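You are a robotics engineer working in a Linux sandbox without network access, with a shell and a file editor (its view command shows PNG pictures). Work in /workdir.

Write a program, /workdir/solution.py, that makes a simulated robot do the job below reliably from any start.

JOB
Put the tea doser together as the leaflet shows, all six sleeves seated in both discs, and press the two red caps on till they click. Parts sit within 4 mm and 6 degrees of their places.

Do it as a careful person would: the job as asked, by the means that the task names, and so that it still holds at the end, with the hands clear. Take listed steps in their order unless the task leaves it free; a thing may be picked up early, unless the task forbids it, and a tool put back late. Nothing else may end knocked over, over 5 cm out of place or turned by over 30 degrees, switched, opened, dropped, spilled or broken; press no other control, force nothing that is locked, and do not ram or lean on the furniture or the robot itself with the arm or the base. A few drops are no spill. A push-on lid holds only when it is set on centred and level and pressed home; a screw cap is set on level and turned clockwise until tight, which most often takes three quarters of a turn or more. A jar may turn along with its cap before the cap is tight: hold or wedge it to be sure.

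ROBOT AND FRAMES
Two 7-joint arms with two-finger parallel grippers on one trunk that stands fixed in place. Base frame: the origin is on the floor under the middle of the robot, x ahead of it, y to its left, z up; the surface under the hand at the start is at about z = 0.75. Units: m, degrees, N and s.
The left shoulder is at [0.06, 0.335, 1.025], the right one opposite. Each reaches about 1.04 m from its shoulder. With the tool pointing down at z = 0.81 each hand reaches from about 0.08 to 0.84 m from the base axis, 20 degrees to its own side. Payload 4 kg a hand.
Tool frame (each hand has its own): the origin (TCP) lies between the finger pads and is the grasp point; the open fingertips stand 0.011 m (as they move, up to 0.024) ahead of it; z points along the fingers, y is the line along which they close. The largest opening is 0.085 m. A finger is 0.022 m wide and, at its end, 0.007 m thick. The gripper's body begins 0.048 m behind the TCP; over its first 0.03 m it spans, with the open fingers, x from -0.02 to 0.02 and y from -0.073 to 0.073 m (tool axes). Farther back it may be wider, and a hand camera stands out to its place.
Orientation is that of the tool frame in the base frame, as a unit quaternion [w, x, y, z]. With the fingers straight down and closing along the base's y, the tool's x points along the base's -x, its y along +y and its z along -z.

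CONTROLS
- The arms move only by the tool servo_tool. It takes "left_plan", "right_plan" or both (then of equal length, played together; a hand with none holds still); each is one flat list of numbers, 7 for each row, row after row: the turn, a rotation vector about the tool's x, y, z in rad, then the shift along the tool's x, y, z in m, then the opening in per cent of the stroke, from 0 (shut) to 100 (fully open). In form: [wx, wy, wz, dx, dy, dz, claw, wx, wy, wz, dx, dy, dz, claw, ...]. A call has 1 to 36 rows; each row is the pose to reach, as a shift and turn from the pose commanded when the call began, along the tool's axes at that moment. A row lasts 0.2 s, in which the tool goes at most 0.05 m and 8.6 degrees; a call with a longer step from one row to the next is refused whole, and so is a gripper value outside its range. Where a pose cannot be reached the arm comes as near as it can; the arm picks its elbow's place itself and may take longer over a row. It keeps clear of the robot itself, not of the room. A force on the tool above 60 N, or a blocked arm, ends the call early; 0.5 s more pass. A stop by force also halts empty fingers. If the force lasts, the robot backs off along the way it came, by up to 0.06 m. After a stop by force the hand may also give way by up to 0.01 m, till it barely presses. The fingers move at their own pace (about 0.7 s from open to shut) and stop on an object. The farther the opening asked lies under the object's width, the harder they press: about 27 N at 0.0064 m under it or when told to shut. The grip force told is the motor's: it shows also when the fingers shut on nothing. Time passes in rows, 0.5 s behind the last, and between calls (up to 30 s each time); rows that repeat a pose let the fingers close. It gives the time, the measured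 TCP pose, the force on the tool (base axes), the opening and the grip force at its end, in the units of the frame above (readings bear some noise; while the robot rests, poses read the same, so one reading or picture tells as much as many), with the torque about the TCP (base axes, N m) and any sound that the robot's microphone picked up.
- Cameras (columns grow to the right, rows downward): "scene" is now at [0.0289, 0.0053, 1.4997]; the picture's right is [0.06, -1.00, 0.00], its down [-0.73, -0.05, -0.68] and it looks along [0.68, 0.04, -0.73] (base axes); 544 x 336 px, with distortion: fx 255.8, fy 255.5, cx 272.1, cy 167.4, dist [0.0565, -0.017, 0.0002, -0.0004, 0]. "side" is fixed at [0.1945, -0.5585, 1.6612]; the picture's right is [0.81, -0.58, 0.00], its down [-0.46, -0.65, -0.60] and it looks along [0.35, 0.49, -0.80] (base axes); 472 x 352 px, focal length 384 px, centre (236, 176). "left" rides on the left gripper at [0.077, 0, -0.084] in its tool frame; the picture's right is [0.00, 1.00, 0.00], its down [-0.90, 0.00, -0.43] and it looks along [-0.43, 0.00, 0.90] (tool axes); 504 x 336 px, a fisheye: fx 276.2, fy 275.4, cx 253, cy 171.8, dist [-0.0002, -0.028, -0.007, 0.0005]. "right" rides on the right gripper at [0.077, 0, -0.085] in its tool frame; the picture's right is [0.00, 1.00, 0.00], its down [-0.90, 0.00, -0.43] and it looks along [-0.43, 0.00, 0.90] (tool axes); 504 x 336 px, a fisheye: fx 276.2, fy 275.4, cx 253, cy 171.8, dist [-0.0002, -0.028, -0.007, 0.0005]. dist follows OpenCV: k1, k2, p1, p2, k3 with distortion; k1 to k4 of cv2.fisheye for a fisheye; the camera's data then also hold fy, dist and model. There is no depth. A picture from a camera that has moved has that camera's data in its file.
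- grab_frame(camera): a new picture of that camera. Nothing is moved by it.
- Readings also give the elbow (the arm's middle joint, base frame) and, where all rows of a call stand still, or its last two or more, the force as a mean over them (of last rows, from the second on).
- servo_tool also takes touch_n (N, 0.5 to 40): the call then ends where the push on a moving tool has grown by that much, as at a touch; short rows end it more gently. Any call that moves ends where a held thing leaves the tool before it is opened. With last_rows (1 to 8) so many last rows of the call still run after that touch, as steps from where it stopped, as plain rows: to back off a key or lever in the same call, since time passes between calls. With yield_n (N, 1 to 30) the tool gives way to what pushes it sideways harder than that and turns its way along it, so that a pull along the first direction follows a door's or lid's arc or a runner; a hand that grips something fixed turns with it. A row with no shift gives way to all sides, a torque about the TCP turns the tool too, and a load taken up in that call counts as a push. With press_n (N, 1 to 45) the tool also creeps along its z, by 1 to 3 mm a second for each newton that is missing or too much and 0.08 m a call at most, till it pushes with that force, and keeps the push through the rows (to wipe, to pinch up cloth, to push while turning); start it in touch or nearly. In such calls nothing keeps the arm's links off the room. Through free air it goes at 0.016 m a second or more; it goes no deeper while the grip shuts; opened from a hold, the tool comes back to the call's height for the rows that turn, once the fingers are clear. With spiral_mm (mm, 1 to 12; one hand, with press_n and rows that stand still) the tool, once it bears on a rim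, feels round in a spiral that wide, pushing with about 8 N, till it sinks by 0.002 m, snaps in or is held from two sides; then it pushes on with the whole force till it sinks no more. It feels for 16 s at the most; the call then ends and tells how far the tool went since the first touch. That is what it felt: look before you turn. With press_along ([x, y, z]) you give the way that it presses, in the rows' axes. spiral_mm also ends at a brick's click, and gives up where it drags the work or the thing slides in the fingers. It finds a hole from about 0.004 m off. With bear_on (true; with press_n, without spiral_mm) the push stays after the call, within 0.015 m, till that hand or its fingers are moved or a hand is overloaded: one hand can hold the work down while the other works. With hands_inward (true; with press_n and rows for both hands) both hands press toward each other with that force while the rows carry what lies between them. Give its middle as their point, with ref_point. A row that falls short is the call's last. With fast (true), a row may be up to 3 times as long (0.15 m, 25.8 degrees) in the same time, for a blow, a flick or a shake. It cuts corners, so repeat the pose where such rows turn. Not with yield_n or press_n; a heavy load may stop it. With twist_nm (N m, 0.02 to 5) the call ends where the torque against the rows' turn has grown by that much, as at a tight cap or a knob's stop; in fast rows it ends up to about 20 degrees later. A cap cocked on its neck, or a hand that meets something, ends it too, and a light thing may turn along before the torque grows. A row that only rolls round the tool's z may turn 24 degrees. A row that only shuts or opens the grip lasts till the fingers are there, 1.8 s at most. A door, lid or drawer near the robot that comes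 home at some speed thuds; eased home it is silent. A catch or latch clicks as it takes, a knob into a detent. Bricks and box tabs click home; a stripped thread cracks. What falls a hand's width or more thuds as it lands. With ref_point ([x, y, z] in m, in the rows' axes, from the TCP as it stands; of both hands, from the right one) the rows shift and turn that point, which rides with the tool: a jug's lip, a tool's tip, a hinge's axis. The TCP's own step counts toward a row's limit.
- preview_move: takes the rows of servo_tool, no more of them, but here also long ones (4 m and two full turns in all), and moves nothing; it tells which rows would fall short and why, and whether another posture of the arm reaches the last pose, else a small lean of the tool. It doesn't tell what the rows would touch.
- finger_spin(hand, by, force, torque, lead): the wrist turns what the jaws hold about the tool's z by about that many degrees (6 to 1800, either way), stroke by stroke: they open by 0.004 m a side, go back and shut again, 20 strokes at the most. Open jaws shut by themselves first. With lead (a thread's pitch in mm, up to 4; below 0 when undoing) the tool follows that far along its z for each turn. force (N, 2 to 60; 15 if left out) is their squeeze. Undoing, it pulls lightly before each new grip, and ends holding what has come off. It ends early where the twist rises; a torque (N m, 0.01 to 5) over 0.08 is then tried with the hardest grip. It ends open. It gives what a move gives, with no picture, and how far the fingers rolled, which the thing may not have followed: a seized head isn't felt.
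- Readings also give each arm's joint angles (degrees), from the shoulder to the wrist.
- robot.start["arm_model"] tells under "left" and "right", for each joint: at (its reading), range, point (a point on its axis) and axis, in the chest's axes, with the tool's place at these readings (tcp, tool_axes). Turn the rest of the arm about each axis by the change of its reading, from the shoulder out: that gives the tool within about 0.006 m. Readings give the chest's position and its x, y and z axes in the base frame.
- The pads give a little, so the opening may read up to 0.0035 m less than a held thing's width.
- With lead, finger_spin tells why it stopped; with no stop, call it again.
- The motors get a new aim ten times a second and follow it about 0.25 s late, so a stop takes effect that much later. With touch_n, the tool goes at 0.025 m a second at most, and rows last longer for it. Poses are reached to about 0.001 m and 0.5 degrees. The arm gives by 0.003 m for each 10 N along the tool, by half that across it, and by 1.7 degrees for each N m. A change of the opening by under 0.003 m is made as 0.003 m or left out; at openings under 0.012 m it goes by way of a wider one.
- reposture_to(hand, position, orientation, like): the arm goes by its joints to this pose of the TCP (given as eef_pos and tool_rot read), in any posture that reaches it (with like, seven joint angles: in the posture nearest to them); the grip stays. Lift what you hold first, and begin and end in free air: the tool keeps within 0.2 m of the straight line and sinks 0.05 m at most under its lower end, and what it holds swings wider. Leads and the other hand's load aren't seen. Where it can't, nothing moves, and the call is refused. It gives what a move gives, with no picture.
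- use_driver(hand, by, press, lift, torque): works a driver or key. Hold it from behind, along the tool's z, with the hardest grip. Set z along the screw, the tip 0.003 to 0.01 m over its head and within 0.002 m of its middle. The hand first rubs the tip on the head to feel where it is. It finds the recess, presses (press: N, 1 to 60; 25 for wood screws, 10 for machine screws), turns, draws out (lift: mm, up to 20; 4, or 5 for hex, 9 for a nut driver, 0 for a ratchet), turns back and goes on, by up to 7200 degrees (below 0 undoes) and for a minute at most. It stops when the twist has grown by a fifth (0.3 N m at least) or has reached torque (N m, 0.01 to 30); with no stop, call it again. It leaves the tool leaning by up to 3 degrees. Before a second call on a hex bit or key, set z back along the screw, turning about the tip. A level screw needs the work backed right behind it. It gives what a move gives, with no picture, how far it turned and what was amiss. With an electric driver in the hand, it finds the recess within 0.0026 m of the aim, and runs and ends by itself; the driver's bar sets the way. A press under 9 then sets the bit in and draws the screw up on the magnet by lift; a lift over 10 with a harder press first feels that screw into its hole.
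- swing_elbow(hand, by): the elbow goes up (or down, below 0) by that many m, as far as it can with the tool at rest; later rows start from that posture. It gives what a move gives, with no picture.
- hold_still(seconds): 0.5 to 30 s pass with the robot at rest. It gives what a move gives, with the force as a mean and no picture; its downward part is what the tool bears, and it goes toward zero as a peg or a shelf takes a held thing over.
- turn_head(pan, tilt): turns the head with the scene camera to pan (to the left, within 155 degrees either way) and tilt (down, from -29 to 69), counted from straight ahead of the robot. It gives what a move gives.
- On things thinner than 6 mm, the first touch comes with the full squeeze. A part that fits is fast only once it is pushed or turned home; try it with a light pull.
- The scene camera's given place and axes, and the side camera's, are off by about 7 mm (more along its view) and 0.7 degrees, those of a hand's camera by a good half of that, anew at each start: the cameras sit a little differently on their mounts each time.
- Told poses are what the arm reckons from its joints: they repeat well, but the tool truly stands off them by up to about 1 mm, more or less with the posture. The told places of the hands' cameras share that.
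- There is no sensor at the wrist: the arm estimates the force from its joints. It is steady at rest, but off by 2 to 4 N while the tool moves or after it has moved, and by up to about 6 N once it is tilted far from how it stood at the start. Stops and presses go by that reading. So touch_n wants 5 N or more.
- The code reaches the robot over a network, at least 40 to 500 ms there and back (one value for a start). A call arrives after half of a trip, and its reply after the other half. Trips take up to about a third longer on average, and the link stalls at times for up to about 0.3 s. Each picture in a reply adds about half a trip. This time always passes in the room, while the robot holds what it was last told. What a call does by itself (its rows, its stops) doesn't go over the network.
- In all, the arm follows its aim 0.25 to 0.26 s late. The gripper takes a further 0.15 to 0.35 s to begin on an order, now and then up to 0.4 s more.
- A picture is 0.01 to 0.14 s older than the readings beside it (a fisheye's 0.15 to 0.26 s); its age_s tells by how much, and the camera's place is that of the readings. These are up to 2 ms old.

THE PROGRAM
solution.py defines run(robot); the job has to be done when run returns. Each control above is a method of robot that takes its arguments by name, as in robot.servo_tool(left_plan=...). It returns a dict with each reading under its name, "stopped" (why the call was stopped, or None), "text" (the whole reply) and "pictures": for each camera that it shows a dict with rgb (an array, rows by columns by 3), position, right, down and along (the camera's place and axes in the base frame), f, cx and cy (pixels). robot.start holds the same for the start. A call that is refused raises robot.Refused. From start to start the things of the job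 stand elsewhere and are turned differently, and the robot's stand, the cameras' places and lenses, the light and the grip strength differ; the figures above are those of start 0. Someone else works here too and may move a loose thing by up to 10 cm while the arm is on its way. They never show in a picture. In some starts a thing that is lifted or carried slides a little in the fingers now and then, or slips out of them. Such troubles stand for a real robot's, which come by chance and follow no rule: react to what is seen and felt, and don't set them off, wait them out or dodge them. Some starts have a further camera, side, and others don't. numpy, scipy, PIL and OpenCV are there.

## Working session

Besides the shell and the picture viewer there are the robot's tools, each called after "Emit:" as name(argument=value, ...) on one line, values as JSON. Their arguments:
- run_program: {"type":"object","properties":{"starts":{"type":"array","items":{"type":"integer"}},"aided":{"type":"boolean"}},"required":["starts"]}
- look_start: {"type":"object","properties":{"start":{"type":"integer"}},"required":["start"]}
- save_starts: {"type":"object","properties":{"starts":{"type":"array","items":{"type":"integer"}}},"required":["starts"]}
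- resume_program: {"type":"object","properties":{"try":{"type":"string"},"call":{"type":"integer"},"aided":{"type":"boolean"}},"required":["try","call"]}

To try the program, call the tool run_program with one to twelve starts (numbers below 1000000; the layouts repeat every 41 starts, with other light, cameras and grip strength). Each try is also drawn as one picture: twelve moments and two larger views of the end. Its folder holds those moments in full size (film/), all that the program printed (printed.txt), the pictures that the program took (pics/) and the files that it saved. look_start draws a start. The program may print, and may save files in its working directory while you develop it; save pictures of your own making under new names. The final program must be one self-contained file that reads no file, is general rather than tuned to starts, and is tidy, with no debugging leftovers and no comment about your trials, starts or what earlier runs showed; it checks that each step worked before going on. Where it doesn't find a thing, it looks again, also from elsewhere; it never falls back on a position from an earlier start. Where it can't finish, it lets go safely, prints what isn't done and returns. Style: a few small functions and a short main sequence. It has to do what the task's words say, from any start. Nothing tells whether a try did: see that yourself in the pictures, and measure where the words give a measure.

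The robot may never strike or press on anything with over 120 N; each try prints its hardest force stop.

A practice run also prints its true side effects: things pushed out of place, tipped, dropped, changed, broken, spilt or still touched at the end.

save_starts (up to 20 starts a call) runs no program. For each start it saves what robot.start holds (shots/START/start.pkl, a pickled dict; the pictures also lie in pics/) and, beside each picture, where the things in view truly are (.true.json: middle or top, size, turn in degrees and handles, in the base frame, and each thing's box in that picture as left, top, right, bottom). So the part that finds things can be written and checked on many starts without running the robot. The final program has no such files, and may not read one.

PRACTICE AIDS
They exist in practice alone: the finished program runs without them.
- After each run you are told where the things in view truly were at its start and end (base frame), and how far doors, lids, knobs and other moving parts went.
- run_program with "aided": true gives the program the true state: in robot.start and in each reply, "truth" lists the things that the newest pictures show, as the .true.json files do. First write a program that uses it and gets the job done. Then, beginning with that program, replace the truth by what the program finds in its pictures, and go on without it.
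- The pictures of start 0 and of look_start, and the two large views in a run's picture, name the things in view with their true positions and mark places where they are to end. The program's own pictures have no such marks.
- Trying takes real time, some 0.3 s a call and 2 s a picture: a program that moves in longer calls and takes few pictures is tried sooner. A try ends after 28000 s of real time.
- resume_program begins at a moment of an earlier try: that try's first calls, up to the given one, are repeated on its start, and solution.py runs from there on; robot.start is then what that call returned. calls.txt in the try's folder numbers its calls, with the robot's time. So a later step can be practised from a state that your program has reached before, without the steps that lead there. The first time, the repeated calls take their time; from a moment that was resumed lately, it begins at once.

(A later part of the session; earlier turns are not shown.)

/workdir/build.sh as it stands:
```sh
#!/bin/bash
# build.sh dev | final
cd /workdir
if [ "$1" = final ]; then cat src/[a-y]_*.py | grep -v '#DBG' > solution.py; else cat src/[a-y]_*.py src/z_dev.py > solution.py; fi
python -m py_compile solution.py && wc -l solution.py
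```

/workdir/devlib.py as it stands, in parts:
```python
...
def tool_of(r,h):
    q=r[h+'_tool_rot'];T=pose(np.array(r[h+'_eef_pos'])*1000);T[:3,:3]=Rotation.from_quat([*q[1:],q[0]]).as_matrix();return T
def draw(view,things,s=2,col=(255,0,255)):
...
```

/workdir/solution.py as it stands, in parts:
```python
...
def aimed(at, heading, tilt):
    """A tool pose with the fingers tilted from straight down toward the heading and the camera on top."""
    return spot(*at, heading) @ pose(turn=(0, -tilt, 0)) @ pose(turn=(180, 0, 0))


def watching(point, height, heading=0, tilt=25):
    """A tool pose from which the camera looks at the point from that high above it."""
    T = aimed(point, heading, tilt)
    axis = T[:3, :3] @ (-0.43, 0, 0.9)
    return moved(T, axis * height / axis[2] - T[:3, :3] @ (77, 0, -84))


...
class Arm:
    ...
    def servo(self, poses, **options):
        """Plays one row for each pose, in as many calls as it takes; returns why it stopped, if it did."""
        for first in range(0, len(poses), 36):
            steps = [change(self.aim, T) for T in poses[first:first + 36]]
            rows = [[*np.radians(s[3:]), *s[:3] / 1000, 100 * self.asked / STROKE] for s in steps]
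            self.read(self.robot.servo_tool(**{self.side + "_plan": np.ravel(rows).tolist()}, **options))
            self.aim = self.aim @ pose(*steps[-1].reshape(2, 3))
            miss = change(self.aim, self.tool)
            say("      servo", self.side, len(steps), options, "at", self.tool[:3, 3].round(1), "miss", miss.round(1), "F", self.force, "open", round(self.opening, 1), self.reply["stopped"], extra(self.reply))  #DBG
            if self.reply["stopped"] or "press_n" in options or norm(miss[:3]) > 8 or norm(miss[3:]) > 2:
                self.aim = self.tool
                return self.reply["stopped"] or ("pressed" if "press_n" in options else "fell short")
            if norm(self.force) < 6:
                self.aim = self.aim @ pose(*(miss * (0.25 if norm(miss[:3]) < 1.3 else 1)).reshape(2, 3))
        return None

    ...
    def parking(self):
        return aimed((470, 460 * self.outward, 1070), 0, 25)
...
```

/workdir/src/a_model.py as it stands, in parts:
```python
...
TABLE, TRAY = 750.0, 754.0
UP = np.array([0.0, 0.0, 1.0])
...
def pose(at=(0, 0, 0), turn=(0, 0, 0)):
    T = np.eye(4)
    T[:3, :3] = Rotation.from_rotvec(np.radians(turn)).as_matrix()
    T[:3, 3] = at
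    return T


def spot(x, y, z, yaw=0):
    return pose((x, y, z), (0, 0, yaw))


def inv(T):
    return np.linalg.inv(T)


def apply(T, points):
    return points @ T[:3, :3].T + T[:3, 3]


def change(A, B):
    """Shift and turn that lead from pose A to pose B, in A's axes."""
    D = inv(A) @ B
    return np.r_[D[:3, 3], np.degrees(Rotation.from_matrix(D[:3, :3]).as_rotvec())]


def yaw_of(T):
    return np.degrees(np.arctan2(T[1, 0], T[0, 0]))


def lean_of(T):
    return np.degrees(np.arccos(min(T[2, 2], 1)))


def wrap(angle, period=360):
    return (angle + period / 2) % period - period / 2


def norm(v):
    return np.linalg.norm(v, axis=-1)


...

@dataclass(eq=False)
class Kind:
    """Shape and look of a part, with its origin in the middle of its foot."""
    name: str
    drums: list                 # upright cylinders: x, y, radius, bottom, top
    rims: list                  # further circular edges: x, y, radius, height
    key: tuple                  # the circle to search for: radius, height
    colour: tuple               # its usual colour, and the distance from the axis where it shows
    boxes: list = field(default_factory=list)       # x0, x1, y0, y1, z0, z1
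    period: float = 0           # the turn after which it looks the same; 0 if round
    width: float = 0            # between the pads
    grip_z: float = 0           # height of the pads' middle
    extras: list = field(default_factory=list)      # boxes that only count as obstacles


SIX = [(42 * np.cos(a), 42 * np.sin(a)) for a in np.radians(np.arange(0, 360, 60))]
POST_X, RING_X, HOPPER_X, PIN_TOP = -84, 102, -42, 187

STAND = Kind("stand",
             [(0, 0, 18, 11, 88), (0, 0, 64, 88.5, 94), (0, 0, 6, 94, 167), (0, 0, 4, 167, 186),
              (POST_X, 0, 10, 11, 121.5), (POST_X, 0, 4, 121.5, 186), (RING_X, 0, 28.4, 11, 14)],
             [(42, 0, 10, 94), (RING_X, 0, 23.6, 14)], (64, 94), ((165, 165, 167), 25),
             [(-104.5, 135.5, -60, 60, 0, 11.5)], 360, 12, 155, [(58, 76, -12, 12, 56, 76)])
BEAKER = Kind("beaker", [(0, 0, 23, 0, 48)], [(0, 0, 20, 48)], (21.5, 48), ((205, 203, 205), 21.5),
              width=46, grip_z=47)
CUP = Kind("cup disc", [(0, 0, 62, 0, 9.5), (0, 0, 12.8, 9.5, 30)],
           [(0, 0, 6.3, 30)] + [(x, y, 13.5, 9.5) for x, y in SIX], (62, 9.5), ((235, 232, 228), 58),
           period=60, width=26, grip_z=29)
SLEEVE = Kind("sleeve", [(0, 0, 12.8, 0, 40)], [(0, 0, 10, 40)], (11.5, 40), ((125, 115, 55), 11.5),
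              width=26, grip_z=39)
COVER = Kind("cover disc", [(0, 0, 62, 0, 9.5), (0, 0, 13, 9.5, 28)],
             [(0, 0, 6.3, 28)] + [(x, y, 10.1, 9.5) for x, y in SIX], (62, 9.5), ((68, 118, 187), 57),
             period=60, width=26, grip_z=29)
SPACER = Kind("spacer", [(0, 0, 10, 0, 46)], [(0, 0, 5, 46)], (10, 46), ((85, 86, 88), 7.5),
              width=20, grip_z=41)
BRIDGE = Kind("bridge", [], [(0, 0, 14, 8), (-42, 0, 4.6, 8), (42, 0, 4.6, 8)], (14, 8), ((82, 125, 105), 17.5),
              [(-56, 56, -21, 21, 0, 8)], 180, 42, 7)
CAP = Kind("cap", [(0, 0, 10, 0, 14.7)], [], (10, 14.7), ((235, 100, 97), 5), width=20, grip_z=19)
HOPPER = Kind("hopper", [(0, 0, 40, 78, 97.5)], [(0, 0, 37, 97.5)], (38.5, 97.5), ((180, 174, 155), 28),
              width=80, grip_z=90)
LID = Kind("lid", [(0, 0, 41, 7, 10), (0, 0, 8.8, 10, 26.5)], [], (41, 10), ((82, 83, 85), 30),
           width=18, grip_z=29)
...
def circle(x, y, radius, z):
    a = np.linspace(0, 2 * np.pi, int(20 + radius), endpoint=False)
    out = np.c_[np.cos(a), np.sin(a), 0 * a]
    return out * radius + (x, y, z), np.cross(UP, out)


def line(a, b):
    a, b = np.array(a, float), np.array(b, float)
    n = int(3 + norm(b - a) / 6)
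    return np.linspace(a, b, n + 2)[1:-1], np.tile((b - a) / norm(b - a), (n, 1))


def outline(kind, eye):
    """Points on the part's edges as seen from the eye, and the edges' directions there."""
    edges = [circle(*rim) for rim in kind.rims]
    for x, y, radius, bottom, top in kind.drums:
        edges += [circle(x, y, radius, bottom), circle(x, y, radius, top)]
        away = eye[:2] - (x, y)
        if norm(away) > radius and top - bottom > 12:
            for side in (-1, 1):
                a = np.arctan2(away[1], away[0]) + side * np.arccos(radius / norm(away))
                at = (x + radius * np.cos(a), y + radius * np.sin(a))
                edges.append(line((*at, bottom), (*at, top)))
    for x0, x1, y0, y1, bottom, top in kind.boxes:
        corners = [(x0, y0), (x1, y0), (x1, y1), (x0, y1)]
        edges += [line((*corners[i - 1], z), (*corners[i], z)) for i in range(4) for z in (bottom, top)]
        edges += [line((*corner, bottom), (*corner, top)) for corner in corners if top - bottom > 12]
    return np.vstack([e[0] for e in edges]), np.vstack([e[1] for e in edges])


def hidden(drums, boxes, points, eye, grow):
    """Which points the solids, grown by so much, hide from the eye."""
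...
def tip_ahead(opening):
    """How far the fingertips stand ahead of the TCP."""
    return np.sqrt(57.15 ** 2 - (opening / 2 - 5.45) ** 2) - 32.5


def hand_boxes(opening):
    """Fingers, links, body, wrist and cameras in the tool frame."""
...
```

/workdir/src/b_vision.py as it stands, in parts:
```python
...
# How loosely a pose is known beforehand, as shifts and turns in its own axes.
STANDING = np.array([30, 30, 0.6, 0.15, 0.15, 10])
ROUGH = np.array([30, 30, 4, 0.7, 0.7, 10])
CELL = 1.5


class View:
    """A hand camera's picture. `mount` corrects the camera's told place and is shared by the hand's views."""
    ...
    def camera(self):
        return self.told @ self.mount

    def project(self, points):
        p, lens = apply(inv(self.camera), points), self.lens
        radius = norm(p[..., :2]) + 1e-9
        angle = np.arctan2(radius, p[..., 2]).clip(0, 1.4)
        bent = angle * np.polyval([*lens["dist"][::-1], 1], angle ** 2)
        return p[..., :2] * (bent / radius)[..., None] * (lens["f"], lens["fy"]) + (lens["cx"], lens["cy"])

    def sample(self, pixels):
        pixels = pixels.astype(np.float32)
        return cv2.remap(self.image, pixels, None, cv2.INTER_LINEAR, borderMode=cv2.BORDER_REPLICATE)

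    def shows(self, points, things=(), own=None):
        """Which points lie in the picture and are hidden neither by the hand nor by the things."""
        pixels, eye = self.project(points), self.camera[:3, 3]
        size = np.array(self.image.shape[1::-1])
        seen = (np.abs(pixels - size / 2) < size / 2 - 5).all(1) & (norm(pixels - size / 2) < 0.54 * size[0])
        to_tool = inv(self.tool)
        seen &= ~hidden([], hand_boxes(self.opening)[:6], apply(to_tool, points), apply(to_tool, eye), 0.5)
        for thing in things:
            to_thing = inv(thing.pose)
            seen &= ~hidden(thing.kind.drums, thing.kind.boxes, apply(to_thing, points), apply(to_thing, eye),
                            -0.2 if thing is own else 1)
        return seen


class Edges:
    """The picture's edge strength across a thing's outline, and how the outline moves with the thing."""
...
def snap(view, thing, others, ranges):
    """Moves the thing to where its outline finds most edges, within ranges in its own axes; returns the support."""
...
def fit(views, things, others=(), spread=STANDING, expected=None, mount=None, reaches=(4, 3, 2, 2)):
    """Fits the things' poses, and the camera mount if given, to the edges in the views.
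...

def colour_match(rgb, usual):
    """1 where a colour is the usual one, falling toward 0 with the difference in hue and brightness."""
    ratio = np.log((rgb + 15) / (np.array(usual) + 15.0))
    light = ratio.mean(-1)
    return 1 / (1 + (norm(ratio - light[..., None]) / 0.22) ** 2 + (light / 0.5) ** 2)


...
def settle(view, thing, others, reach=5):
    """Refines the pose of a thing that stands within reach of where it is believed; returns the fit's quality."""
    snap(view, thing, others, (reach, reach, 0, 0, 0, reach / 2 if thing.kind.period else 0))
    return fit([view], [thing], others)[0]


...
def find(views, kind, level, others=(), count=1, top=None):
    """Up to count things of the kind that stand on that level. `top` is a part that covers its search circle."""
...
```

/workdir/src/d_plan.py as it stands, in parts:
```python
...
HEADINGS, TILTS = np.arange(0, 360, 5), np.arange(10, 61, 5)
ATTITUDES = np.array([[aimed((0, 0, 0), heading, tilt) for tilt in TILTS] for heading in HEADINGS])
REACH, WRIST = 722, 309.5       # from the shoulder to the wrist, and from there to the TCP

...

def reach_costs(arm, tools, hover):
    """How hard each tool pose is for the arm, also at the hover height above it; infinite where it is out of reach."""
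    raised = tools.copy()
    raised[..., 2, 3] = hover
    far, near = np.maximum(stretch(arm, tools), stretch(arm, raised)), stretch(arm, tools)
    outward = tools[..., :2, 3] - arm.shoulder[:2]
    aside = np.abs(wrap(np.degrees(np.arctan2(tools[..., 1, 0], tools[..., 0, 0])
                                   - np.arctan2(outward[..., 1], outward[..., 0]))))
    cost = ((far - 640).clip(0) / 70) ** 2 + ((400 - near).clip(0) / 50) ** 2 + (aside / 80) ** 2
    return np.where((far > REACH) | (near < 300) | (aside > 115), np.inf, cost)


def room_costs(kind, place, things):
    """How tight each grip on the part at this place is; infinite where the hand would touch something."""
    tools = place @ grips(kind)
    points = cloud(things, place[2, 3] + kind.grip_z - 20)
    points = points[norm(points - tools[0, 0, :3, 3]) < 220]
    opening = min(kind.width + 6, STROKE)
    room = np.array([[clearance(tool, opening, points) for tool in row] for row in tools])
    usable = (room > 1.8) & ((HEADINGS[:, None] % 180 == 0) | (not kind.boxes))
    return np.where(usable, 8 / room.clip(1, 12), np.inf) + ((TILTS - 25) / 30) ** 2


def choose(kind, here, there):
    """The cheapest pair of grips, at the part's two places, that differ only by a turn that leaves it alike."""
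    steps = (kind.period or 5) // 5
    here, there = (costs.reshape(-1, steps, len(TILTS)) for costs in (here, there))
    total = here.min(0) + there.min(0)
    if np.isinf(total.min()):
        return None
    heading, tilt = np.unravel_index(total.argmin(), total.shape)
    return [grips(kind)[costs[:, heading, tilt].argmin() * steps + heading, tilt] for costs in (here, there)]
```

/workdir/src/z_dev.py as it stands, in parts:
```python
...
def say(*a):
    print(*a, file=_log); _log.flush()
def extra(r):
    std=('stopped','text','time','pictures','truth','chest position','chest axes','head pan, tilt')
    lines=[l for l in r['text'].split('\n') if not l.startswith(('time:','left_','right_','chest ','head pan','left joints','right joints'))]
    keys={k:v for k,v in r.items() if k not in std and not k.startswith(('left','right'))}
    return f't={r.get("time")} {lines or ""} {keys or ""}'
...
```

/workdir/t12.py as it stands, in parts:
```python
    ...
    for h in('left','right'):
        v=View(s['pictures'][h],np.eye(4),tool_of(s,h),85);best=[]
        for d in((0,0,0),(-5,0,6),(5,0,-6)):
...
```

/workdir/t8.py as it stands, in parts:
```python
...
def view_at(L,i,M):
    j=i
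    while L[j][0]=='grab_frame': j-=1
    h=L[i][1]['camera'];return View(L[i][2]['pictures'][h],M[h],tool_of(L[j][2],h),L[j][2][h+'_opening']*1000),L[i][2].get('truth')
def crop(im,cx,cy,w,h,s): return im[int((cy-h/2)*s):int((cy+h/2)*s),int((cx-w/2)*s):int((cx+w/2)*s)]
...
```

```bash
cd /workdir
python - <<'EOF'
s=open('src/a_model.py').read()
s=s.replace('''    extras: list = field(default_factory=list)      # boxes that only count as obstacles
''','''    extras: list = field(default_factory=list)      # boxes that only count as obstacles
    lines: list = field(default_factory=list)       # further straight edges, by their ends
''')
s=s.replace('''

@dataclass(eq=False)
class Thing:''','''FINGERTIPS = Kind("open fingertips", [], [], (), (), lines=[
    np.array(ends) * (1, side, 1) for side in (-1, 1) for ends in (
        [(11, 44.4, -26), (11, 44.4, 9)], [(11, 49.6, -26), (11, 49.6, 9)], [(11, 44.4, 9), (11, 49.6, 9)],
        [(11, 44.4, -26), (11, 49.6, -26)], [(-10.3, 42.6, -26), (-10.3, 42.6, 9)], [(-9, 42.6, 11), (9, 42.6, 11)])])


@dataclass(eq=False)
class Thing:''')
s=s.replace("edges = [circle(*rim) for rim in kind.rims]","edges = [circle(*rim) for rim in kind.rims] + [line(*ends) for ends in kind.lines]")
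s=s.replace('''        edges += [line((*corner, bottom), (*corner, top)) for corner in corners if top - bottom > 12]
''','')
s=s.replace("POST_X, RING_X, HOPPER_X, PIN_TOP = -84, 102, -42, 187","POST_X, RING_X, HOPPER_X, PIN_TOP = -84, 101, -42, 187")
open('src/a_model.py','w').write(s)
s=open('src/b_vision.py').read()
s=s.replace('''        to_tool = inv(self.tool)
        seen &= ~hidden([], hand_boxes(self.opening)[:6], apply(to_tool, points), apply(to_tool, eye), 0.5)
''','''        if not (own and own.kind is FINGERTIPS):
            to_tool = inv(self.tool)
            seen &= ~hidden([], hand_boxes(self.opening)[:6], apply(to_tool, points), apply(to_tool, eye), 0.5)
''')
s=s.replace("STANDING = np.array([30, 30, 0.6, 0.15, 0.15, 10])","STANDING = np.array([30, 30, 0.8, 0.25, 0.25, 10])")
s=s.replace("CELL = 1.5\n","HELD = np.array([3, 3, 1.5, 1, 1, 2])\nCELL = 1.5\n")
s=s.replace('''def colour_match(''','''def calibrate(views, marks):
    """Corrects the camera's mount: its turn from marks seen from several sides, its shift from the open fingers."""
    mount = views[0].mount
    fit(views, marks, mount=mount, reaches=(10, 8, 6, 4, 3, 2, 2))
    shifts = []
    for view in views:
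        tips = Thing(FINGERTIPS, view.tool)
        snap(view, tips, [], (4, 4, 4, 0, 0, 0))
        fit([view], [tips], spread=np.array([9, 9, 9, 0.1, 0.1, 0.1]))
        shifts.append((view.tool - tips.pose)[:3, 3] @ view.camera[:3, :3])
    mount[:] = mount @ pose(np.median(shifts, 0))
    say("   mount", change(np.eye(4), mount).round(2), "fingers", np.median(shifts, 0), np.std(shifts, 0))  #DBG


def colour_match(''')
open('src/b_vision.py','w').write(s)
EOF
cat > src/c_arm.py <<'EOF'


# ---------------------------------------------------------------- moving

STROKE = 85.3
POSTURE = [-10, 17, -34, 89, 22, 55, -30]       # elbow up, wrist in the middle of its range


class Trouble(Exception):
    """Something did not go as planned."""


def aimed(at, heading, tilt):
    """A tool pose with the fingers tilted from straight down toward the heading and the camera on top."""
    return spot(*at, heading) @ pose(turn=(0, -tilt, 0)) @ pose(turn=(180, 0, 0))


def watching(point, height, heading, tilt):
    """A tool pose from which the camera looks at the point from that high above it."""
    T = aimed(point, heading, tilt)
    axis = T[:3, :3] @ (-0.43, 0, 0.9)
    return moved(T, axis * height / axis[2] - T[:3, :3] @ (77, 0, -84))


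def moved(T, shift):
    return pose(shift) @ T


def at_height(T, z):
    return moved(T, UP * (z - T[2, 3]))


class Arm:
    """One arm with its gripper and camera. `aim` is the commanded pose of the tool, `tool` the measured one."""

    def __init__(self, robot, side):
        self.robot, self.side = robot, side
        self.outward = 1 if side == "left" else -1
        self.shoulder = np.array([60, 335 * self.outward, 1025])
        self.parking = aimed((470, 460 * self.outward, 1070), 0, 25)
        self.mount, self.calibrated = np.eye(4), False
        self.load, self.hold, self.taken_from = None, None, None     # the held part and its pose in the tool frame
        self.asked = STROKE
        self.read(robot.start)
        self.aim = self.tool

    def read(self, reply):
        w, x, y, z = reply[self.side + "_tool_rot"]
        self.tool = pose(1000 * np.array(reply[self.side + "_eef_pos"]))
        self.tool[:3, :3] = Rotation.from_quat([x, y, z, w]).as_matrix()
        self.opening = 1000 * reply[self.side + "_opening"]
        self.force = np.array(reply[self.side + "_force"])
        self.text = reply["text"]

    def grips(self, kind):
        return abs(self.opening + 1 - kind.width) < 3.5

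    def servo(self, poses, **options):
        """Plays one row for each pose, in as many calls as it takes; returns why it stopped, if it did."""
        for first in range(0, len(poses), 36):
            steps = [change(self.aim, T) for T in poses[first:first + 36]]
            rows = [[*np.radians(s[3:]), *s[:3] / 1000, 100 * self.asked / STROKE] for s in steps]
            reply = self.robot.servo_tool(**{self.side + "_plan": np.ravel(rows).tolist()}, **options)
            self.read(reply)
            self.aim = self.aim @ pose(*steps[-1].reshape(2, 3))
            say("      servo", self.side, len(steps), options, "at", self.tool[:3, 3].round(1), "miss", change(self.aim, self.tool).round(1), "F", self.force, "open", round(self.opening, 1), short(reply["stopped"]), extra(reply))  #DBG
            if reply["stopped"]:
                self.aim = self.tool
                return reply["stopped"]
        return None

    def go(self, *targets):
        """Moves through free air, along straight lines."""
        rows = [self.aim]
        for target in targets:
            last, way = rows[-1], change(rows[-1], target)
            n = int(np.ceil(max(norm(way[:3]) / 35, norm(way[3:]) / 7) - 0.01))
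            rows += [last @ pose(*(way * k / n).reshape(2, 3)) for k in range(1, n + 1)] + [target] * (n > 0)
        stopped = self.servo(rows[1:] + rows[-1:])
        miss = change(self.aim, self.tool)
        self.aim = self.aim @ pose(*(miss * (0.25 if norm(miss[:3]) < 1.5 else 1)).reshape(2, 3))
        if stopped or norm(miss[:3]) > 8:
            raise Trouble(f"the {self.side} arm was held up: {stopped or 'it fell short'}")

    def travel(self, target, level):
        """Goes up to the level, across and down; a wide turn is made by way of straight ahead."""
        level = max(level, min(target[2, 3], self.aim[2, 3]))
        start, end = at_height(self.aim, max(level, self.aim[2, 3])), at_height(target, max(level, target[2, 3]))
        middle = aimed((start + end)[:3, 3] / 2, (yaw_of(start) + yaw_of(end)) / 2, 25)
        self.go(start, *[middle] * (abs(yaw_of(start) - yaw_of(end)) > 150), end, target)

    def feel(self, shift, force, step):
        """Moves slowly by the shift, step mm a row; returns whether it met that force on the way."""
        n = int(norm(shift) / step) + 1
        return bool(self.servo([moved(self.aim, shift * k / n) for k in range(1, n + 1)], touch_n=force))

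    def fingers(self, opening):
        self.asked = min(opening, STROKE)
        self.servo([self.aim] * 4)

    def unfold(self):
        x, y, z, w = Rotation.from_matrix(self.parking[:3, :3]).as_quat().tolist()
        self.read(self.robot.reposture_to(hand=self.side, position=(self.parking[:3, 3] / 1000).tolist(),
                                          orientation=[w, x, y, z], like=POSTURE))
        self.aim = self.tool

    def look(self):
        picture = self.robot.grab_frame(camera=self.side)["pictures"][self.side]
        return View(picture, self.mount, self.tool, self.opening)
EOF
python - <<'EOF'
s=open('/workdir/src/d_plan.py').read()
s=s.replace('''def room_costs(kind, place, things):
    """How tight each grip on the part at this place is; infinite where the hand would touch something."""''','''def room_costs(kind, place, things, gap):
    """How tight each grip on the part at this place is, with the fingers so far off it; infinite where they touch."""''')
s=s.replace("opening = min(kind.width + 6, STROKE)","opening = min(kind.width + 2 * gap, STROKE)")
s=s.replace("usable = (room > 1.8) & ((HEADINGS[:, None] % 180 == 0) | (not kind.boxes))","usable = (room > 1.8) & ((HEADINGS[:, None] % 180 == 0) | (kind is not BRIDGE))")
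s=s.replace('''    if np.isinf(total.min()):
        return None
''','''    if np.isinf(total.min()):
        raise Trouble(f"there is no way to handle the {kind.name}")
''')
s=s.replace("REACH, WRIST = 722, 309.5 ","WIDE, NARROW = 6, 3             # the gap at each finger when taking and when letting go\nREACH, WRIST = 722, 309.5 ")
s=s.replace("def reach_costs(arm, tools, hover):","def reach_costs(arm, tools, hover, reach=REACH):").replace("(far > REACH)","(far > reach)")
open('/workdir/src/d_plan.py','w').write(s)
s=open('/workdir/src/z_dev.py').read()
s=s.replace("def extra(r):","def short(t): return '' if not t else 'TOUCH' if 'as much as was asked' in t else 'STOP '+t\ndef extra(r):")
open('/workdir/src/z_dev.py','w').write(s)
EOF
cat > src/e_job.py <<'EOF'


# ---------------------------------------------------------------- keeping track

@dataclass(eq=False)
class Step:
    kind: Kind
    side: str           # which hand does it
    seat: tuple         # the part's place on the stand
    entry: float        # the height on the stand at which its foot first meets something
    base: Kind = STAND  # the part that takes it

    @property
    def hover(self):
        """The height at which its foot clears everything round its seat."""
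        return TABLE + (104 if self.kind is BEAKER else max(PIN_TOP, self.entry) + 8)


STEPS = [Step(BEAKER, "right", (RING_X, 0, 12), 17),
         Step(CUP, "left", (0, 0, 94), PIN_TOP),
         *[Step(SLEEVE, "left", (*SIX[k], 98), 104, CUP) for k in (3, 2, 4, 1, 5, 0)],
         Step(COVER, "left", (0, 0, 132), PIN_TOP, CUP),
         Step(SPACER, "right", (POST_X, 0, 121), PIN_TOP),
         Step(BRIDGE, "right", (HOPPER_X, 0, 167), PIN_TOP),
         Step(CAP, "right", (POST_X, 0, 176), PIN_TOP),
         Step(CAP, "right", (0, 0, 176), PIN_TOP),
         Step(HOPPER, "right", (HOPPER_X, 0, 146), 176, BRIDGE),
         Step(LID, "right", (HOPPER_X, 0, 238), 244, HOPPER)]
LARGE = (COVER, CUP, BRIDGE, LID, HOPPER, BEAKER)


class Bench:
    """Where the stand, the parts fitted on it and the loose parts are believed to be."""

    def __init__(self):
        self.stand, self.fitted, self.loose = None, [], []
        self.todo = list(STEPS)
        self.room, built = {}, [Thing(STAND, np.eye(4))]
        for step in STEPS:
            self.room[step] = room_costs(step.kind, pose(step.seat), built, NARROW)
            built.append(Thing(step.kind, pose(step.seat)))

    def things(self, without=None):
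        return [thing for thing in (self.stand, *self.fitted, *self.loose) if thing and thing is not without]

    def level(self, kind=CAP):
        """The height at which the tool passes over everything with such a part in it."""
        tops = [thing.pose[2, 3] + thing.kind.drums[-1][-1] for thing in self.fitted if thing.kind.drums]
        return max([TABLE + PIN_TOP, *tops]) + kind.grip_z + 35

    def base(self, step):
        return next(thing for thing in self.things() if thing.kind is step.base)

    def seat(self, step):
        """The pose that the step's part is to get, going by where its base part is."""
        origin = next((other.seat for other in STEPS if other.kind is step.base), (0, 0, 0))
        base = self.base(step).pose
        return spot(*apply(base, np.subtract(step.seat, origin)), yaw_of(base))

    def put_stand(self, place):
        """Notes the stand's place; what is fitted on it goes along."""
        for thing in self.fitted:
            thing.pose = place @ inv(self.stand.pose) @ thing.pose
        self.stand = Thing(STAND, place)

    def strain(self, arms, stand, reach):
        """The cost of the hardest step still to do, were the stand at that place."""
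        return max((self.room[step] + reach_costs(arms[step.side], stand @ pose(step.seat) @ grips(step.kind),
                                                  step.hover + step.kind.grip_z + 10, reach)).min()
                   for step in self.todo)


def upright(T, z):
    return spot(*T[:2, 3], z, yaw_of(T))


def find_all(views, kinds, others):
    found = []
    for kind in sorted(set(kinds), key=lambda k: (-k.key[0], k.name)):
        found += find(views, kind, TRAY + 12 * (kind is BRIDGE), [*others, *found], kinds.count(kind))
    return found


def find_stand(arm, bench):
    """Looks for the stand from one side after another; returns the last view."""
    disc = next((thing for thing in bench.fitted[::-1] if thing.kind in (CUP, COVER)), None)
    for x, y, heading in ((580, 0, -15), (660, 100, -45), (600, -100, -20), (480, 0, 0)):
        arm.travel(aimed((x, y * arm.outward, 1060), heading * arm.outward, 32), bench.level())
        view = arm.look()
        for stand in find([view], STAND, TABLE, top=disc):
            bench.put_stand(stand.pose)
            return view
    raise Trouble("the stand is not to be seen")


def survey(arm, bench):
    """Looks over the arm's half of the table from several sides and finds the parts that it has yet to fit."""
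    kinds = [step.kind for step in bench.todo if step.side == arm.side]
    bench.loose = [thing for thing in bench.loose if thing.kind not in kinds]
    arm.asked = STROKE
    arm.travel(aimed((600, 210 * arm.outward, 1070), 0, 27), bench.level())
    views = [arm.look()]
    marks = find_all(views, [kind for kind in kinds if kind in LARGE], [])
    middle = np.mean([mark.pose[:3, 3] for mark in marks], 0) - (35, 0, 0)
    for heading, tilt in ((-60, 35), (35, 15), (0, 45)):
        arm.travel(watching(middle, 350, heading * arm.outward, tilt), bench.level())
        views.append(arm.look())
    if not arm.calibrated:
        calibrate(views, marks)
        arm.calibrated = True
    find_stand(arm, bench)
    bench.loose += find_all(views, kinds, bench.things())
    say("   found", [(t.kind.name[:4], *t.pose[:2, 3].round().astype(int), round(yaw_of(t.pose))) for t in [bench.stand] + bench.loose if t.kind in kinds + [STAND]])  #DBG


# ---------------------------------------------------------------- handling a part

def take(arm, bench, part, grip):
    """Looks at the part from just above, and shuts the fingers on it."""
    kind, others = part.kind, bench.things(without=part)
    arm.asked = min(kind.width + 2 * WIDE, STROKE)
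    arm.travel(moved(part.pose @ grip, UP * 55), bench.level())
    before = part.pose
    quality = settle(arm.look(), part, others)
    say("   part", round(quality, 2), change(before, part.pose).round(1))  #DBG
    if quality < 0.5:
        raise Trouble(f"the {kind.name} is not where it was")
    target = upright(part.pose, before[2, 3]) @ grip
    arm.go(moved(target, UP * 40))
    if arm.feel(-40 * UP, 10, 5):
        raise Trouble(f"something is in the way of the {kind.name}")
    arm.fingers(kind.width - 7)
    if not arm.grips(kind):
        raise Trouble(f"the {kind.name} is not between the fingers")


def pick(arm, bench, part, grip):
    take(arm, bench, part, grip)
    before = part.pose
    quality = settle(arm.look(), part, bench.things(without=part), 3)
    say("   gripped", round(quality, 2), change(before, part.pose).round(1), "point", apply(inv(arm.tool) @ part.pose, UP * part.kind.grip_z).round(1))  #DBG
    bench.loose.remove(part)
    arm.load, arm.hold, arm.taken_from = part, inv(arm.tool) @ part.pose, part.pose


def sight(arm, bench, step):
    """Measures the held part, the stand and the step's base part in one picture; returns whether the stand is there."""
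    view, part = arm.look(), arm.load
    if not arm.grips(part.kind):
        raise Trouble(f"the {part.kind.name} has slipped out")
    part.pose = arm.tool @ arm.hold
    snap(view, part, [], (2, 2, 2, 0, 0, 0))
    quality = fit([view], [part], spread=HELD, expected=[arm.tool @ arm.hold])[0]
    say("   held", round(quality, 2), change(arm.tool @ arm.hold, part.pose).round(1))  #DBG
    arm.hold = inv(arm.tool) @ part.pose
    stand, others = Thing(STAND, upright(bench.stand.pose, TABLE)), [*bench.things(without=bench.stand), part]
    count = Edges(view, stand, others, 1).count
    quality = settle(view, stand, others)
    say("   stand", count, round(quality, 2), change(bench.stand.pose, stand.pose).round(1))  #DBG
    if count < 60:
        return
    if quality < 0.45:
        raise Trouble("the stand is not where it was")
    bench.put_stand(stand.pose)
    if step.base is not STAND:
        base = bench.base(step)
        before = base.pose
        base.pose = upright(base.pose, TABLE + next(other.seat[2] for other in STEPS if other.kind is step.base))
        quality = fit([view], [base], [*bench.things(), part])[0]
        say("   base", round(quality, 2), change(before, base.pose).round(1))  #DBG


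NUDGES = [(0, 0)] * 2 + [(r * np.cos(a), r * np.sin(a)) for r, n in ((1.3, 6), (2.6, 9))
                         for a in np.linspace(0, 2 * np.pi, n, endpoint=False)]


def insert(arm, bench, step, turn):
    """Lowers the held part into its seat; where it catches, it is lifted, measured and tried a little to one side."""
    height = step.entry - step.seat[2]
    for attempt, nudge in enumerate(NUDGES):
        if attempt < 2:
            sight(arm, bench, step)
        target = bench.seat(step) @ turn
        twist = (0, 2, -2)[attempt % 3] * (step.kind is COVER and height < 12 and attempt > 1)
        arm.go(target @ spot(*nudge, height + 3, twist) @ inv(arm.hold))
        say("   aligned", change(target, arm.tool @ arm.hold).round(1))  #DBG
        arm.feel(-UP * (height + 7), 7, 2.5)
        height = (arm.tool @ arm.hold - target)[2, 3]
        say("   down", attempt, change(target, arm.tool @ arm.hold).round(1))  #DBG
        if height < (8 if step.kind is CAP else 2):
            return
    raise Trouble(f"the {step.kind.name} does not go into its place")


def place(arm, bench, step, turn):
    """Carries the held part to its seat and leaves it there. `turn` is how it will be turned from the seat's pose."""
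    kind, part = step.kind, arm.load

    def over_seat(level):
        return at_height(bench.seat(step) @ turn, level) @ inv(arm.hold)

    stage = at_height(over_seat(0), bench.level(kind))
    stage = moved(stage, spot(0, 0, 0, yaw_of(stage))[:3, 0] * -(25 + 1.6 * (56 if kind is BRIDGE else kind.key[0])))
    arm.travel(stage, bench.level(kind))
    sight(arm, bench, step)
    arm.go(over_seat(step.hover))
    if step.hover > TABLE + step.entry + 10:
        sight(arm, bench, step)
        arm.go(over_seat(step.hover))
        if arm.feel(UP * (TABLE + step.entry + 6 - step.hover), 10, 5):
            raise Trouble(f"something is in the way of the {kind.name}")
    insert(arm, bench, step, turn)
    if kind is COVER:
        skew = wrap(yaw_of(bench.stand.pose) - yaw_of(bench.seat(step)), 60)
        say("   skew", round(skew, 1))  #DBG
        if abs(skew) > 1.5:
            arm.go(arm.aim @ arm.hold @ spot(0, 0, 0.5, skew) @ inv(arm.hold))
    part.pose, arm.load = arm.tool @ arm.hold, None
    arm.fingers(kind.width + 2 * NARROW)
    arm.go(moved(arm.aim, UP * (step.hover - part.pose[2, 3])))
    if kind is CAP:
        press(arm, part)
    before = part.pose
    quality = settle(arm.look(), part, bench.things(), 3)
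    say("   SEATED", step.kind.name, round(quality, 2), change(before, part.pose).round(1), "from seat", change(bench.seat(step) @ turn, part.pose).round(1))  #DBG
    arm.go(stage)
    yaw = yaw_of(part.pose @ inv(turn)) if kind.period else yaw_of(bench.stand.pose)
    bench.fitted.append(Thing(kind, spot(*part.pose[:2, 3], TABLE + step.seat[2], yaw)))


def press(arm, cap):
    """Pushes the cap home with the shut fingertips, straight down, till it clicks."""
    over = aimed(cap.pose[:3, 3] + UP * 25, yaw_of(arm.aim), 180 - lean_of(arm.aim)) @ pose((10, 0, -tip_ahead(0)))
    arm.go(moved(over, UP * 5))
    arm.fingers(0)
    arm.go(over)
    rest = arm.force
    arm.feel(-15 * UP, 6, 2.5)
    start = arm.aim
    for _ in range(16):
        push = arm.force - rest
        say("   press", push.round(1), (arm.tool[:3, 3] - over[:3, 3]).round(1))  #DBG
        if "click" in arm.text or push[2] > 48:
            break
        arm.servo([moved(arm.aim, (*0.2 * push[:2], -2.5))] * 2)
    arm.go(start, moved(over, UP * 30))
    arm.fingers(40)
    cap.pose = at_height(cap.pose, TABLE + 176)


def put_back(arm, bench):
    """Sets a held part down where it was taken from."""
    part, arm.load = arm.load, None
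    if part and arm.grips(part.kind):
        arm.travel(moved(arm.taken_from, UP * 35) @ inv(arm.hold), bench.level(part.kind))
        arm.feel(-40 * UP, 7, 3)
        arm.fingers(part.kind.width + 2 * WIDE)


def pull_stand(arm, arms, bench):
    """Slides the stand over bare table to the nearest place at which every remaining step is within reach."""
    view = find_stand(arm, bench)
    stand = bench.stand
    foot = apply(stand.pose, np.mgrid[-112:144:8, -68:69:8, 0:1].reshape(3, -1).T)

    def blocked(shift):
        cells = np.vstack([foot + shift, foot + shift / 2])
        red, green, blue = view.sample(view.project(cells[None]))[0].T
        return ((red - green < 0.05 * (red + green + blue)) & view.shows(cells, [stand, *bench.fitted])).sum()

    shifts = [np.array([x, y, 0]) for x in range(-200, 1, 10) for y in range(-80, 81, 10)]
    shifts.sort(key=lambda shift: norm(shift) + 2 * blocked(shift))
    shift = next((s for s in shifts if np.isfinite(bench.strain(arms, moved(stand.pose, s), REACH - 10))), None)
    if shift is None:
        raise Trouble("there is no place for the stand within reach")
    say("PULL", shift, "blocked", blocked(shift), blocked(0 * shift))  #DBG
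    rest = [Thing(Kind("stand", STAND.drums[1:2] + STAND.drums[4:], [], (), ()), stand.pose), *bench.fitted]
    costs = room_costs(STAND, stand.pose, rest, WIDE) + reach_costs(arm, stand.pose @ grips(STAND), bench.level())
    costs += reach_costs(arm, moved(stand.pose, shift) @ grips(STAND), bench.level())
    grip = choose(STAND, costs, costs)[0]
    say("   tilt", round(180 - lean_of(grip)), "heading", round(yaw_of(stand.pose @ grip)))  #DBG
    take(arm, bench, stand, grip)
    level = arm.aim
    arm.servo([moved(level, UP * z) for z in range(2, 17, 2)])
    arm.feel(shift, 15, 5)
    arm.servo([at_height(arm.aim, level[2, 3] + z) for z in range(8, -1, -2)])
    arm.fingers(STAND.width + 2 * WIDE)
    find_stand(arm, bench)
    say("   pulled", (bench.stand.pose - stand.pose)[:3, 3].round(1), round(yaw_of(bench.stand.pose) - yaw_of(stand.pose), 1))  #DBG


def do_step(arm, bench, step):
    parts = [thing for thing in bench.loose if thing.kind is step.kind]
    if not parts:
        raise Trouble(f"no loose {step.kind.name} is to be seen")
    part, kind, seat = min(parts, key=lambda thing: abs(thing.pose[1, 3])), step.kind, bench.seat(step)
    others = bench.things(without=part)
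    here, there = choose(
        kind, room_costs(kind, part.pose, others, WIDE) + reach_costs(arm, part.pose @ grips(kind), bench.level(kind)),
        room_costs(kind, seat, others, NARROW) + reach_costs(arm, seat @ grips(kind), step.hover + kind.grip_z + 10))
    say("STEP", step.kind.name, "tilt", round(180 - lean_of(here)), "headings", round(yaw_of(part.pose @ here)), round(yaw_of(seat @ there)))  #DBG
    pick(arm, bench, part, here)
    place(arm, bench, step, there @ inv(here))


def run(robot):
    arms = {side: Arm(robot, side) for side in ("left", "right")}
    bench = Bench()
    for arm in arms.values():
        arm.unfold()
    working, troubles, stale = None, 0, set(arms)
    while bench.todo and troubles < 3:
        step = bench.todo[0]
        arm = arms[step.side]
        if working not in (None, arm):
            working.travel(working.parking, bench.level())
        working = arm
        try:
            if arm.side in stale:
                survey(arm, bench)
                stale.remove(arm.side)
            if np.isinf(bench.strain(arms, bench.stand.pose, REACH)):
                pull_stand(arm, arms, bench)
            do_step(arm, bench, step)
            bench.todo.pop(0)
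        except Trouble as trouble:
            say("TROUBLE", trouble)  #DBG
            print(step.kind.name, trouble)
            troubles += 1
            put_back(arm, bench)
            stale.add(arm.side)
    working.travel(working.parking, bench.level())
    print("left to do:", [step.kind.name for step in bench.todo])
EOF
./build.sh dev
```

```text
940 solution.py
```

Emit:
run_program(starts=[12,0,2,21], aided=true)

```text
start 12: the program ran to its end; ended at 18 s after 2 calls; force stops 0; side effects: none; picture: runs/012_start12/film.png
truly, at the start (base frame, m): doser stand middle [0.608, 0.064, 0.844], turned 169.0 degrees; cup disc middle [0.616, 0.268, 0.769], turned -72.0 degrees; cover disc middle [0.607, 0.422, 0.768], turned -72.0 degrees; dosing sleeve middle [0.501, 0.462, 0.774], turned -87.0 degrees; dosing sleeve middle [0.504, 0.413, 0.774], turned -87.0 degrees; dosing sleeve middle [0.506, 0.364, 0.774], turned -87.0 degrees; dosing sleeve middle [0.509, 0.315, 0.774], turned -87.0 degrees; dosing sleeve middle [0.512, 0.266, 0.774], turned -87.0 degrees; dosing sleeve middle [0.515, 0.217, 0.774], turned -87.0 degrees; spacer middle [0.53, -0.285, 0.777], turned -89.0 degrees; hopper bridge middle [0.529, -0.192, 0.77], turned -89.0 degrees; hopper middle [0.638, -0.167, 0.803], turned -89.0 degrees; hopper lid middle [0.64, -0.277, 0.768], turned -89.0 degrees; catch beaker middle [0.641, -0.375, 0.778], turned -89.0 degrees; retaining cap middle [0.531, -0.335, 0.762], turned -89.0 degrees; retaining cap middle [0.531, -0.385, 0.762], turned -89.0 degrees
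truly, at the end (base frame, m): doser stand middle [0.608, 0.064, 0.844], turned 169.0 degrees; cup disc middle [0.616, 0.268, 0.769], turned -72.0 degrees; cover disc middle [0.607, 0.422, 0.768], turned -72.0 degrees; dosing sleeve middle [0.501, 0.462, 0.774], turned -87.0 degrees; dosing sleeve middle [0.504, 0.413, 0.774], turned -87.0 degrees; dosing sleeve middle [0.506, 0.364, 0.774], turned -87.0 degrees; dosing sleeve middle [0.509, 0.315, 0.774], turned -87.0 degrees; dosing sleeve middle [0.512, 0.266, 0.774], turned -87.0 degrees; dosing sleeve middle [0.515, 0.217, 0.774], turned -87.0 degrees; spacer middle [0.53, -0.285, 0.777], turned -89.0 degrees; hopper bridge middle [0.529, -0.192, 0.77], turned -89.0 degrees; hopper middle [0.638, -0.167, 0.803], turned -89.0 degrees; hopper lid middle [0.64, -0.277, 0.768], turned -89.0 degrees; catch beaker middle [0.641, -0.375, 0.778], turned -89.0 degrees; retaining cap middle [0.531, -0.335, 0.762], turned -89.0 degrees; retaining cap middle [0.531, -0.385, 0.762], turned -89.0 degrees
^^^^^^^^^^^^^^^^^^^^^^^^^^^^^^^^
  File "solution.py", line 478, in travel
    self.go(start, *[middle] * (abs(yaw_of(start) - yaw_of(end)) > 150), end, target)
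                    ~~~~~~~~~^~~~~~~~~~~~~~~~~~~~~~~~~~~~~~~~~~~~~~~~~~
TypeError: can't multiply sequence by non-int of type 'numpy.bool'

start 0: the program ran to its end; ended at 18 s after 2 calls; force stops 0; side effects: none; picture: runs/012_start0/film.png
truly, at the start (base frame, m): doser stand middle [0.656, 0.027, 0.844], turned 11.0 degrees; cup disc middle [0.615, 0.24, 0.769], turned -79.0 degrees; cover disc middle [0.626, 0.394, 0.768], turned -79.0 degrees; dosing sleeve middle [0.526, 0.447, 0.774], turned -94.0 degrees; dosing sleeve middle [0.522, 0.398, 0.774], turned -94.0 degrees; dosing sleeve middle [0.519, 0.349, 0.774], turned -94.0 degrees; dosing sleeve middle [0.515, 0.3, 0.774], turned -94.0 degrees; dosing sleeve middle [0.512, 0.251, 0.774], turned -94.0 degrees; dosing sleeve middle [0.509, 0.202, 0.774], turned -94.0 degrees; spacer middle [0.566, -0.284, 0.777], turned -93.0 degrees; hopper bridge middle [0.57, -0.191, 0.77], turned -93.0 degrees; hopper middle [0.681, -0.174, 0.803], turned -93.0 degrees; hopper lid middle [0.676, -0.284, 0.768], turned -93.0 degrees; catch beaker middle [0.671, -0.381, 0.778], turned -93.0 degrees; retaining cap middle [0.563, -0.334, 0.762], turned -93.0 degrees; retaining cap middle [0.561, -0.384, 0.762], turned -93.0 degrees
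truly, at the end (base frame, m): doser stand middle [0.656, 0.027, 0.844], turned 11.0 degrees; cup disc middle [0.615, 0.24, 0.769], turned -79.0 degrees; cover disc middle [0.626, 0.394, 0.768], turned -79.0 degrees; dosing sleeve middle [0.526, 0.447, 0.774], turned -94.0 degrees; dosing sleeve middle [0.522, 0.398, 0.774], turned -94.0 degrees; dosing sleeve middle [0.519, 0.349, 0.774], turned -94.0 degrees; dosing sleeve middle [0.515, 0.3, 0.774], turned -94.0 degrees; dosing sleeve middle [0.512, 0.251, 0.774], turned -94.0 degrees; dosing sleeve middle [0.509, 0.202, 0.774], turned -94.0 degrees; spacer middle [0.566, -0.284, 0.777], turned -93.0 degrees; hopper bridge middle [0.57, -0.191, 0.77], turned -93.0 degrees; hopper middle [0.681, -0.174, 0.803], turned -93.0 degrees; hopper lid middle [0.676, -0.284, 0.768], turned -93.0 degrees; catch beaker middle [0.671, -0.381, 0.778], turned -93.0 degrees; retaining cap middle [0.563, -0.334, 0.762], turned -93.0 degrees; retaining cap middle [0.561, -0.384, 0.762], turned -93.0 degrees
^^^^^^^^^^^^^^^^^^^^^^^^^^^^^^^^
  File "solution.py", line 478, in travel
    self.go(start, *[middle] * (abs(yaw_of(start) - yaw_of(end)) > 150), end, target)
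                    ~~~~~~~~~^~~~~~~~~~~~~~~~~~~~~~~~~~~~~~~~~~~~~~~~~~
TypeError: can't multiply sequence by non-int of type 'numpy.bool'

start 2: the program ran to its end; ended at 18 s after 2 calls; force stops 0; side effects: none; picture: runs/012_start2/film.png
truly, at the start (base frame, m): doser stand middle [0.774, 0.057, 0.844], turned -4.0 degrees; cup disc middle [0.713, 0.242, 0.769], turned -73.0 degrees; cover disc middle [0.707, 0.396, 0.768], turned -73.0 degrees; dosing sleeve middle [0.601, 0.437, 0.774], turned -88.0 degrees; dosing sleeve middle [0.603, 0.388, 0.774], turned -88.0 degrees; dosing sleeve middle [0.605, 0.339, 0.774], turned -88.0 degrees; dosing sleeve middle [0.607, 0.29, 0.774], turned -88.0 degrees; dosing sleeve middle [0.609, 0.241, 0.774], turned -88.0 degrees; dosing sleeve middle [0.61, 0.193, 0.774], turned -88.0 degrees; spacer middle [0.644, -0.319, 0.777], turned -98.0 degrees; hopper bridge middle [0.657, -0.227, 0.77], turned -98.0 degrees; hopper middle [0.77, -0.221, 0.803], turned -98.0 degrees; hopper lid middle [0.754, -0.329, 0.768], turned -98.0 degrees; catch beaker middle [0.739, -0.426, 0.778], turned -98.0 degrees; retaining cap middle [0.637, -0.369, 0.762], turned -98.0 degrees; retaining cap middle [0.629, -0.418, 0.762], turned -98.0 degrees
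truly, at the end (base frame, m): doser stand middle [0.774, 0.057, 0.844], turned -4.0 degrees; cup disc middle [0.713, 0.242, 0.769], turned -73.0 degrees; cover disc middle [0.707, 0.396, 0.768], turned -73.0 degrees; dosing sleeve middle [0.601, 0.437, 0.774], turned -88.0 degrees; dosing sleeve middle [0.603, 0.388, 0.774], turned -88.0 degrees; dosing sleeve middle [0.605, 0.339, 0.774], turned -88.0 degrees; dosing sleeve middle [0.607, 0.29, 0.774], turned -88.0 degrees; dosing sleeve middle [0.609, 0.241, 0.774], turned -88.0 degrees; dosing sleeve middle [0.61, 0.193, 0.774], turned -88.0 degrees; spacer middle [0.644, -0.319, 0.777], turned -98.0 degrees; hopper bridge middle [0.657, -0.227, 0.77], turned -98.0 degrees; hopper middle [0.77, -0.221, 0.803], turned -98.0 degrees; hopper lid middle [0.754, -0.329, 0.768], turned -98.0 degrees; catch beaker middle [0.739, -0.426, 0.778], turned -98.0 degrees; retaining cap middle [0.637, -0.369, 0.762], turned -98.0 degrees; retaining cap middle [0.629, -0.418, 0.762], turned -98.0 degrees
^^^^^^^^^^^^^^^^^^^^^^^^^^^^^^^^
  File "solution.py", line 478, in travel
    self.go(start, *[middle] * (abs(yaw_of(start) - yaw_of(end)) > 150), end, target)
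                    ~~~~~~~~~^~~~~~~~~~~~~~~~~~~~~~~~~~~~~~~~~~~~~~~~~~
TypeError: can't multiply sequence by non-int of type 'numpy.bool'

start 21: the program ran to its end; ended at 18 s after 2 calls; force stops 0; side effects: none; picture: runs/012_start21/film.png
truly, at the start (base frame, m): doser stand middle [0.741, -0.048, 0.844], turned -83.0 degrees; cup disc middle [0.725, 0.204, 0.769], turned -69.0 degrees; cover disc middle [0.71, 0.358, 0.768], turned -69.0 degrees; dosing sleeve middle [0.602, 0.393, 0.774], turned -84.0 degrees; dosing sleeve middle [0.607, 0.344, 0.774], turned -84.0 degrees; dosing sleeve middle [0.612, 0.295, 0.774], turned -84.0 degrees; dosing sleeve middle [0.617, 0.247, 0.774], turned -84.0 degrees; dosing sleeve middle [0.621, 0.198, 0.774], turned -84.0 degrees; dosing sleeve middle [0.626, 0.149, 0.774], turned -84.0 degrees; spacer middle [0.619, -0.399, 0.777], turned -92.0 degrees; hopper bridge middle [0.621, -0.306, 0.77], turned -92.0 degrees; hopper middle [0.732, -0.287, 0.803], turned -92.0 degrees; hopper lid middle [0.729, -0.396, 0.768], turned -92.0 degrees; catch beaker middle [0.726, -0.494, 0.778], turned -92.0 degrees; retaining cap middle [0.617, -0.449, 0.762], turned -92.0 degrees; retaining cap middle [0.616, -0.499, 0.762], turned -92.0 degrees
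truly, at the end (base frame, m): doser stand middle [0.741, -0.048, 0.844], turned -83.0 degrees; cup disc middle [0.725, 0.204, 0.769], turned -69.0 degrees; cover disc middle [0.71, 0.358, 0.768], turned -69.0 degrees; dosing sleeve middle [0.602, 0.393, 0.774], turned -84.0 degrees; dosing sleeve middle [0.607, 0.344, 0.774], turned -84.0 degrees; dosing sleeve middle [0.612, 0.295, 0.774], turned -84.0 degrees; dosing sleeve middle [0.617, 0.247, 0.774], turned -84.0 degrees; dosing sleeve middle [0.621, 0.198, 0.774], turned -84.0 degrees; dosing sleeve middle [0.626, 0.149, 0.774], turned -84.0 degrees; spacer middle [0.619, -0.399, 0.777], turned -92.0 degrees; hopper bridge middle [0.621, -0.306, 0.77], turned -92.0 degrees; hopper middle [0.732, -0.287, 0.803], turned -92.0 degrees; hopper lid middle [0.729, -0.396, 0.768], turned -92.0 degrees; catch beaker middle [0.726, -0.494, 0.778], turned -92.0 degrees; retaining cap middle [0.617, -0.449, 0.762], turned -92.0 degrees; retaining cap middle [0.616, -0.499, 0.762], turned -92.0 degrees
^^^^^^^^^^^^^^^^^^^^^^^^^^^^^^^^
  File "solution.py", line 478, in travel
    self.go(start, *[middle] * (abs(yaw_of(start) - yaw_of(end)) > 150), end, target)
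                    ~~~~~~~~~^~~~~~~~~~~~~~~~~~~~~~~~~~~~~~~~~~~~~~~~~~
TypeError: can't multiply sequence by non-int of type 'numpy.bool'
```

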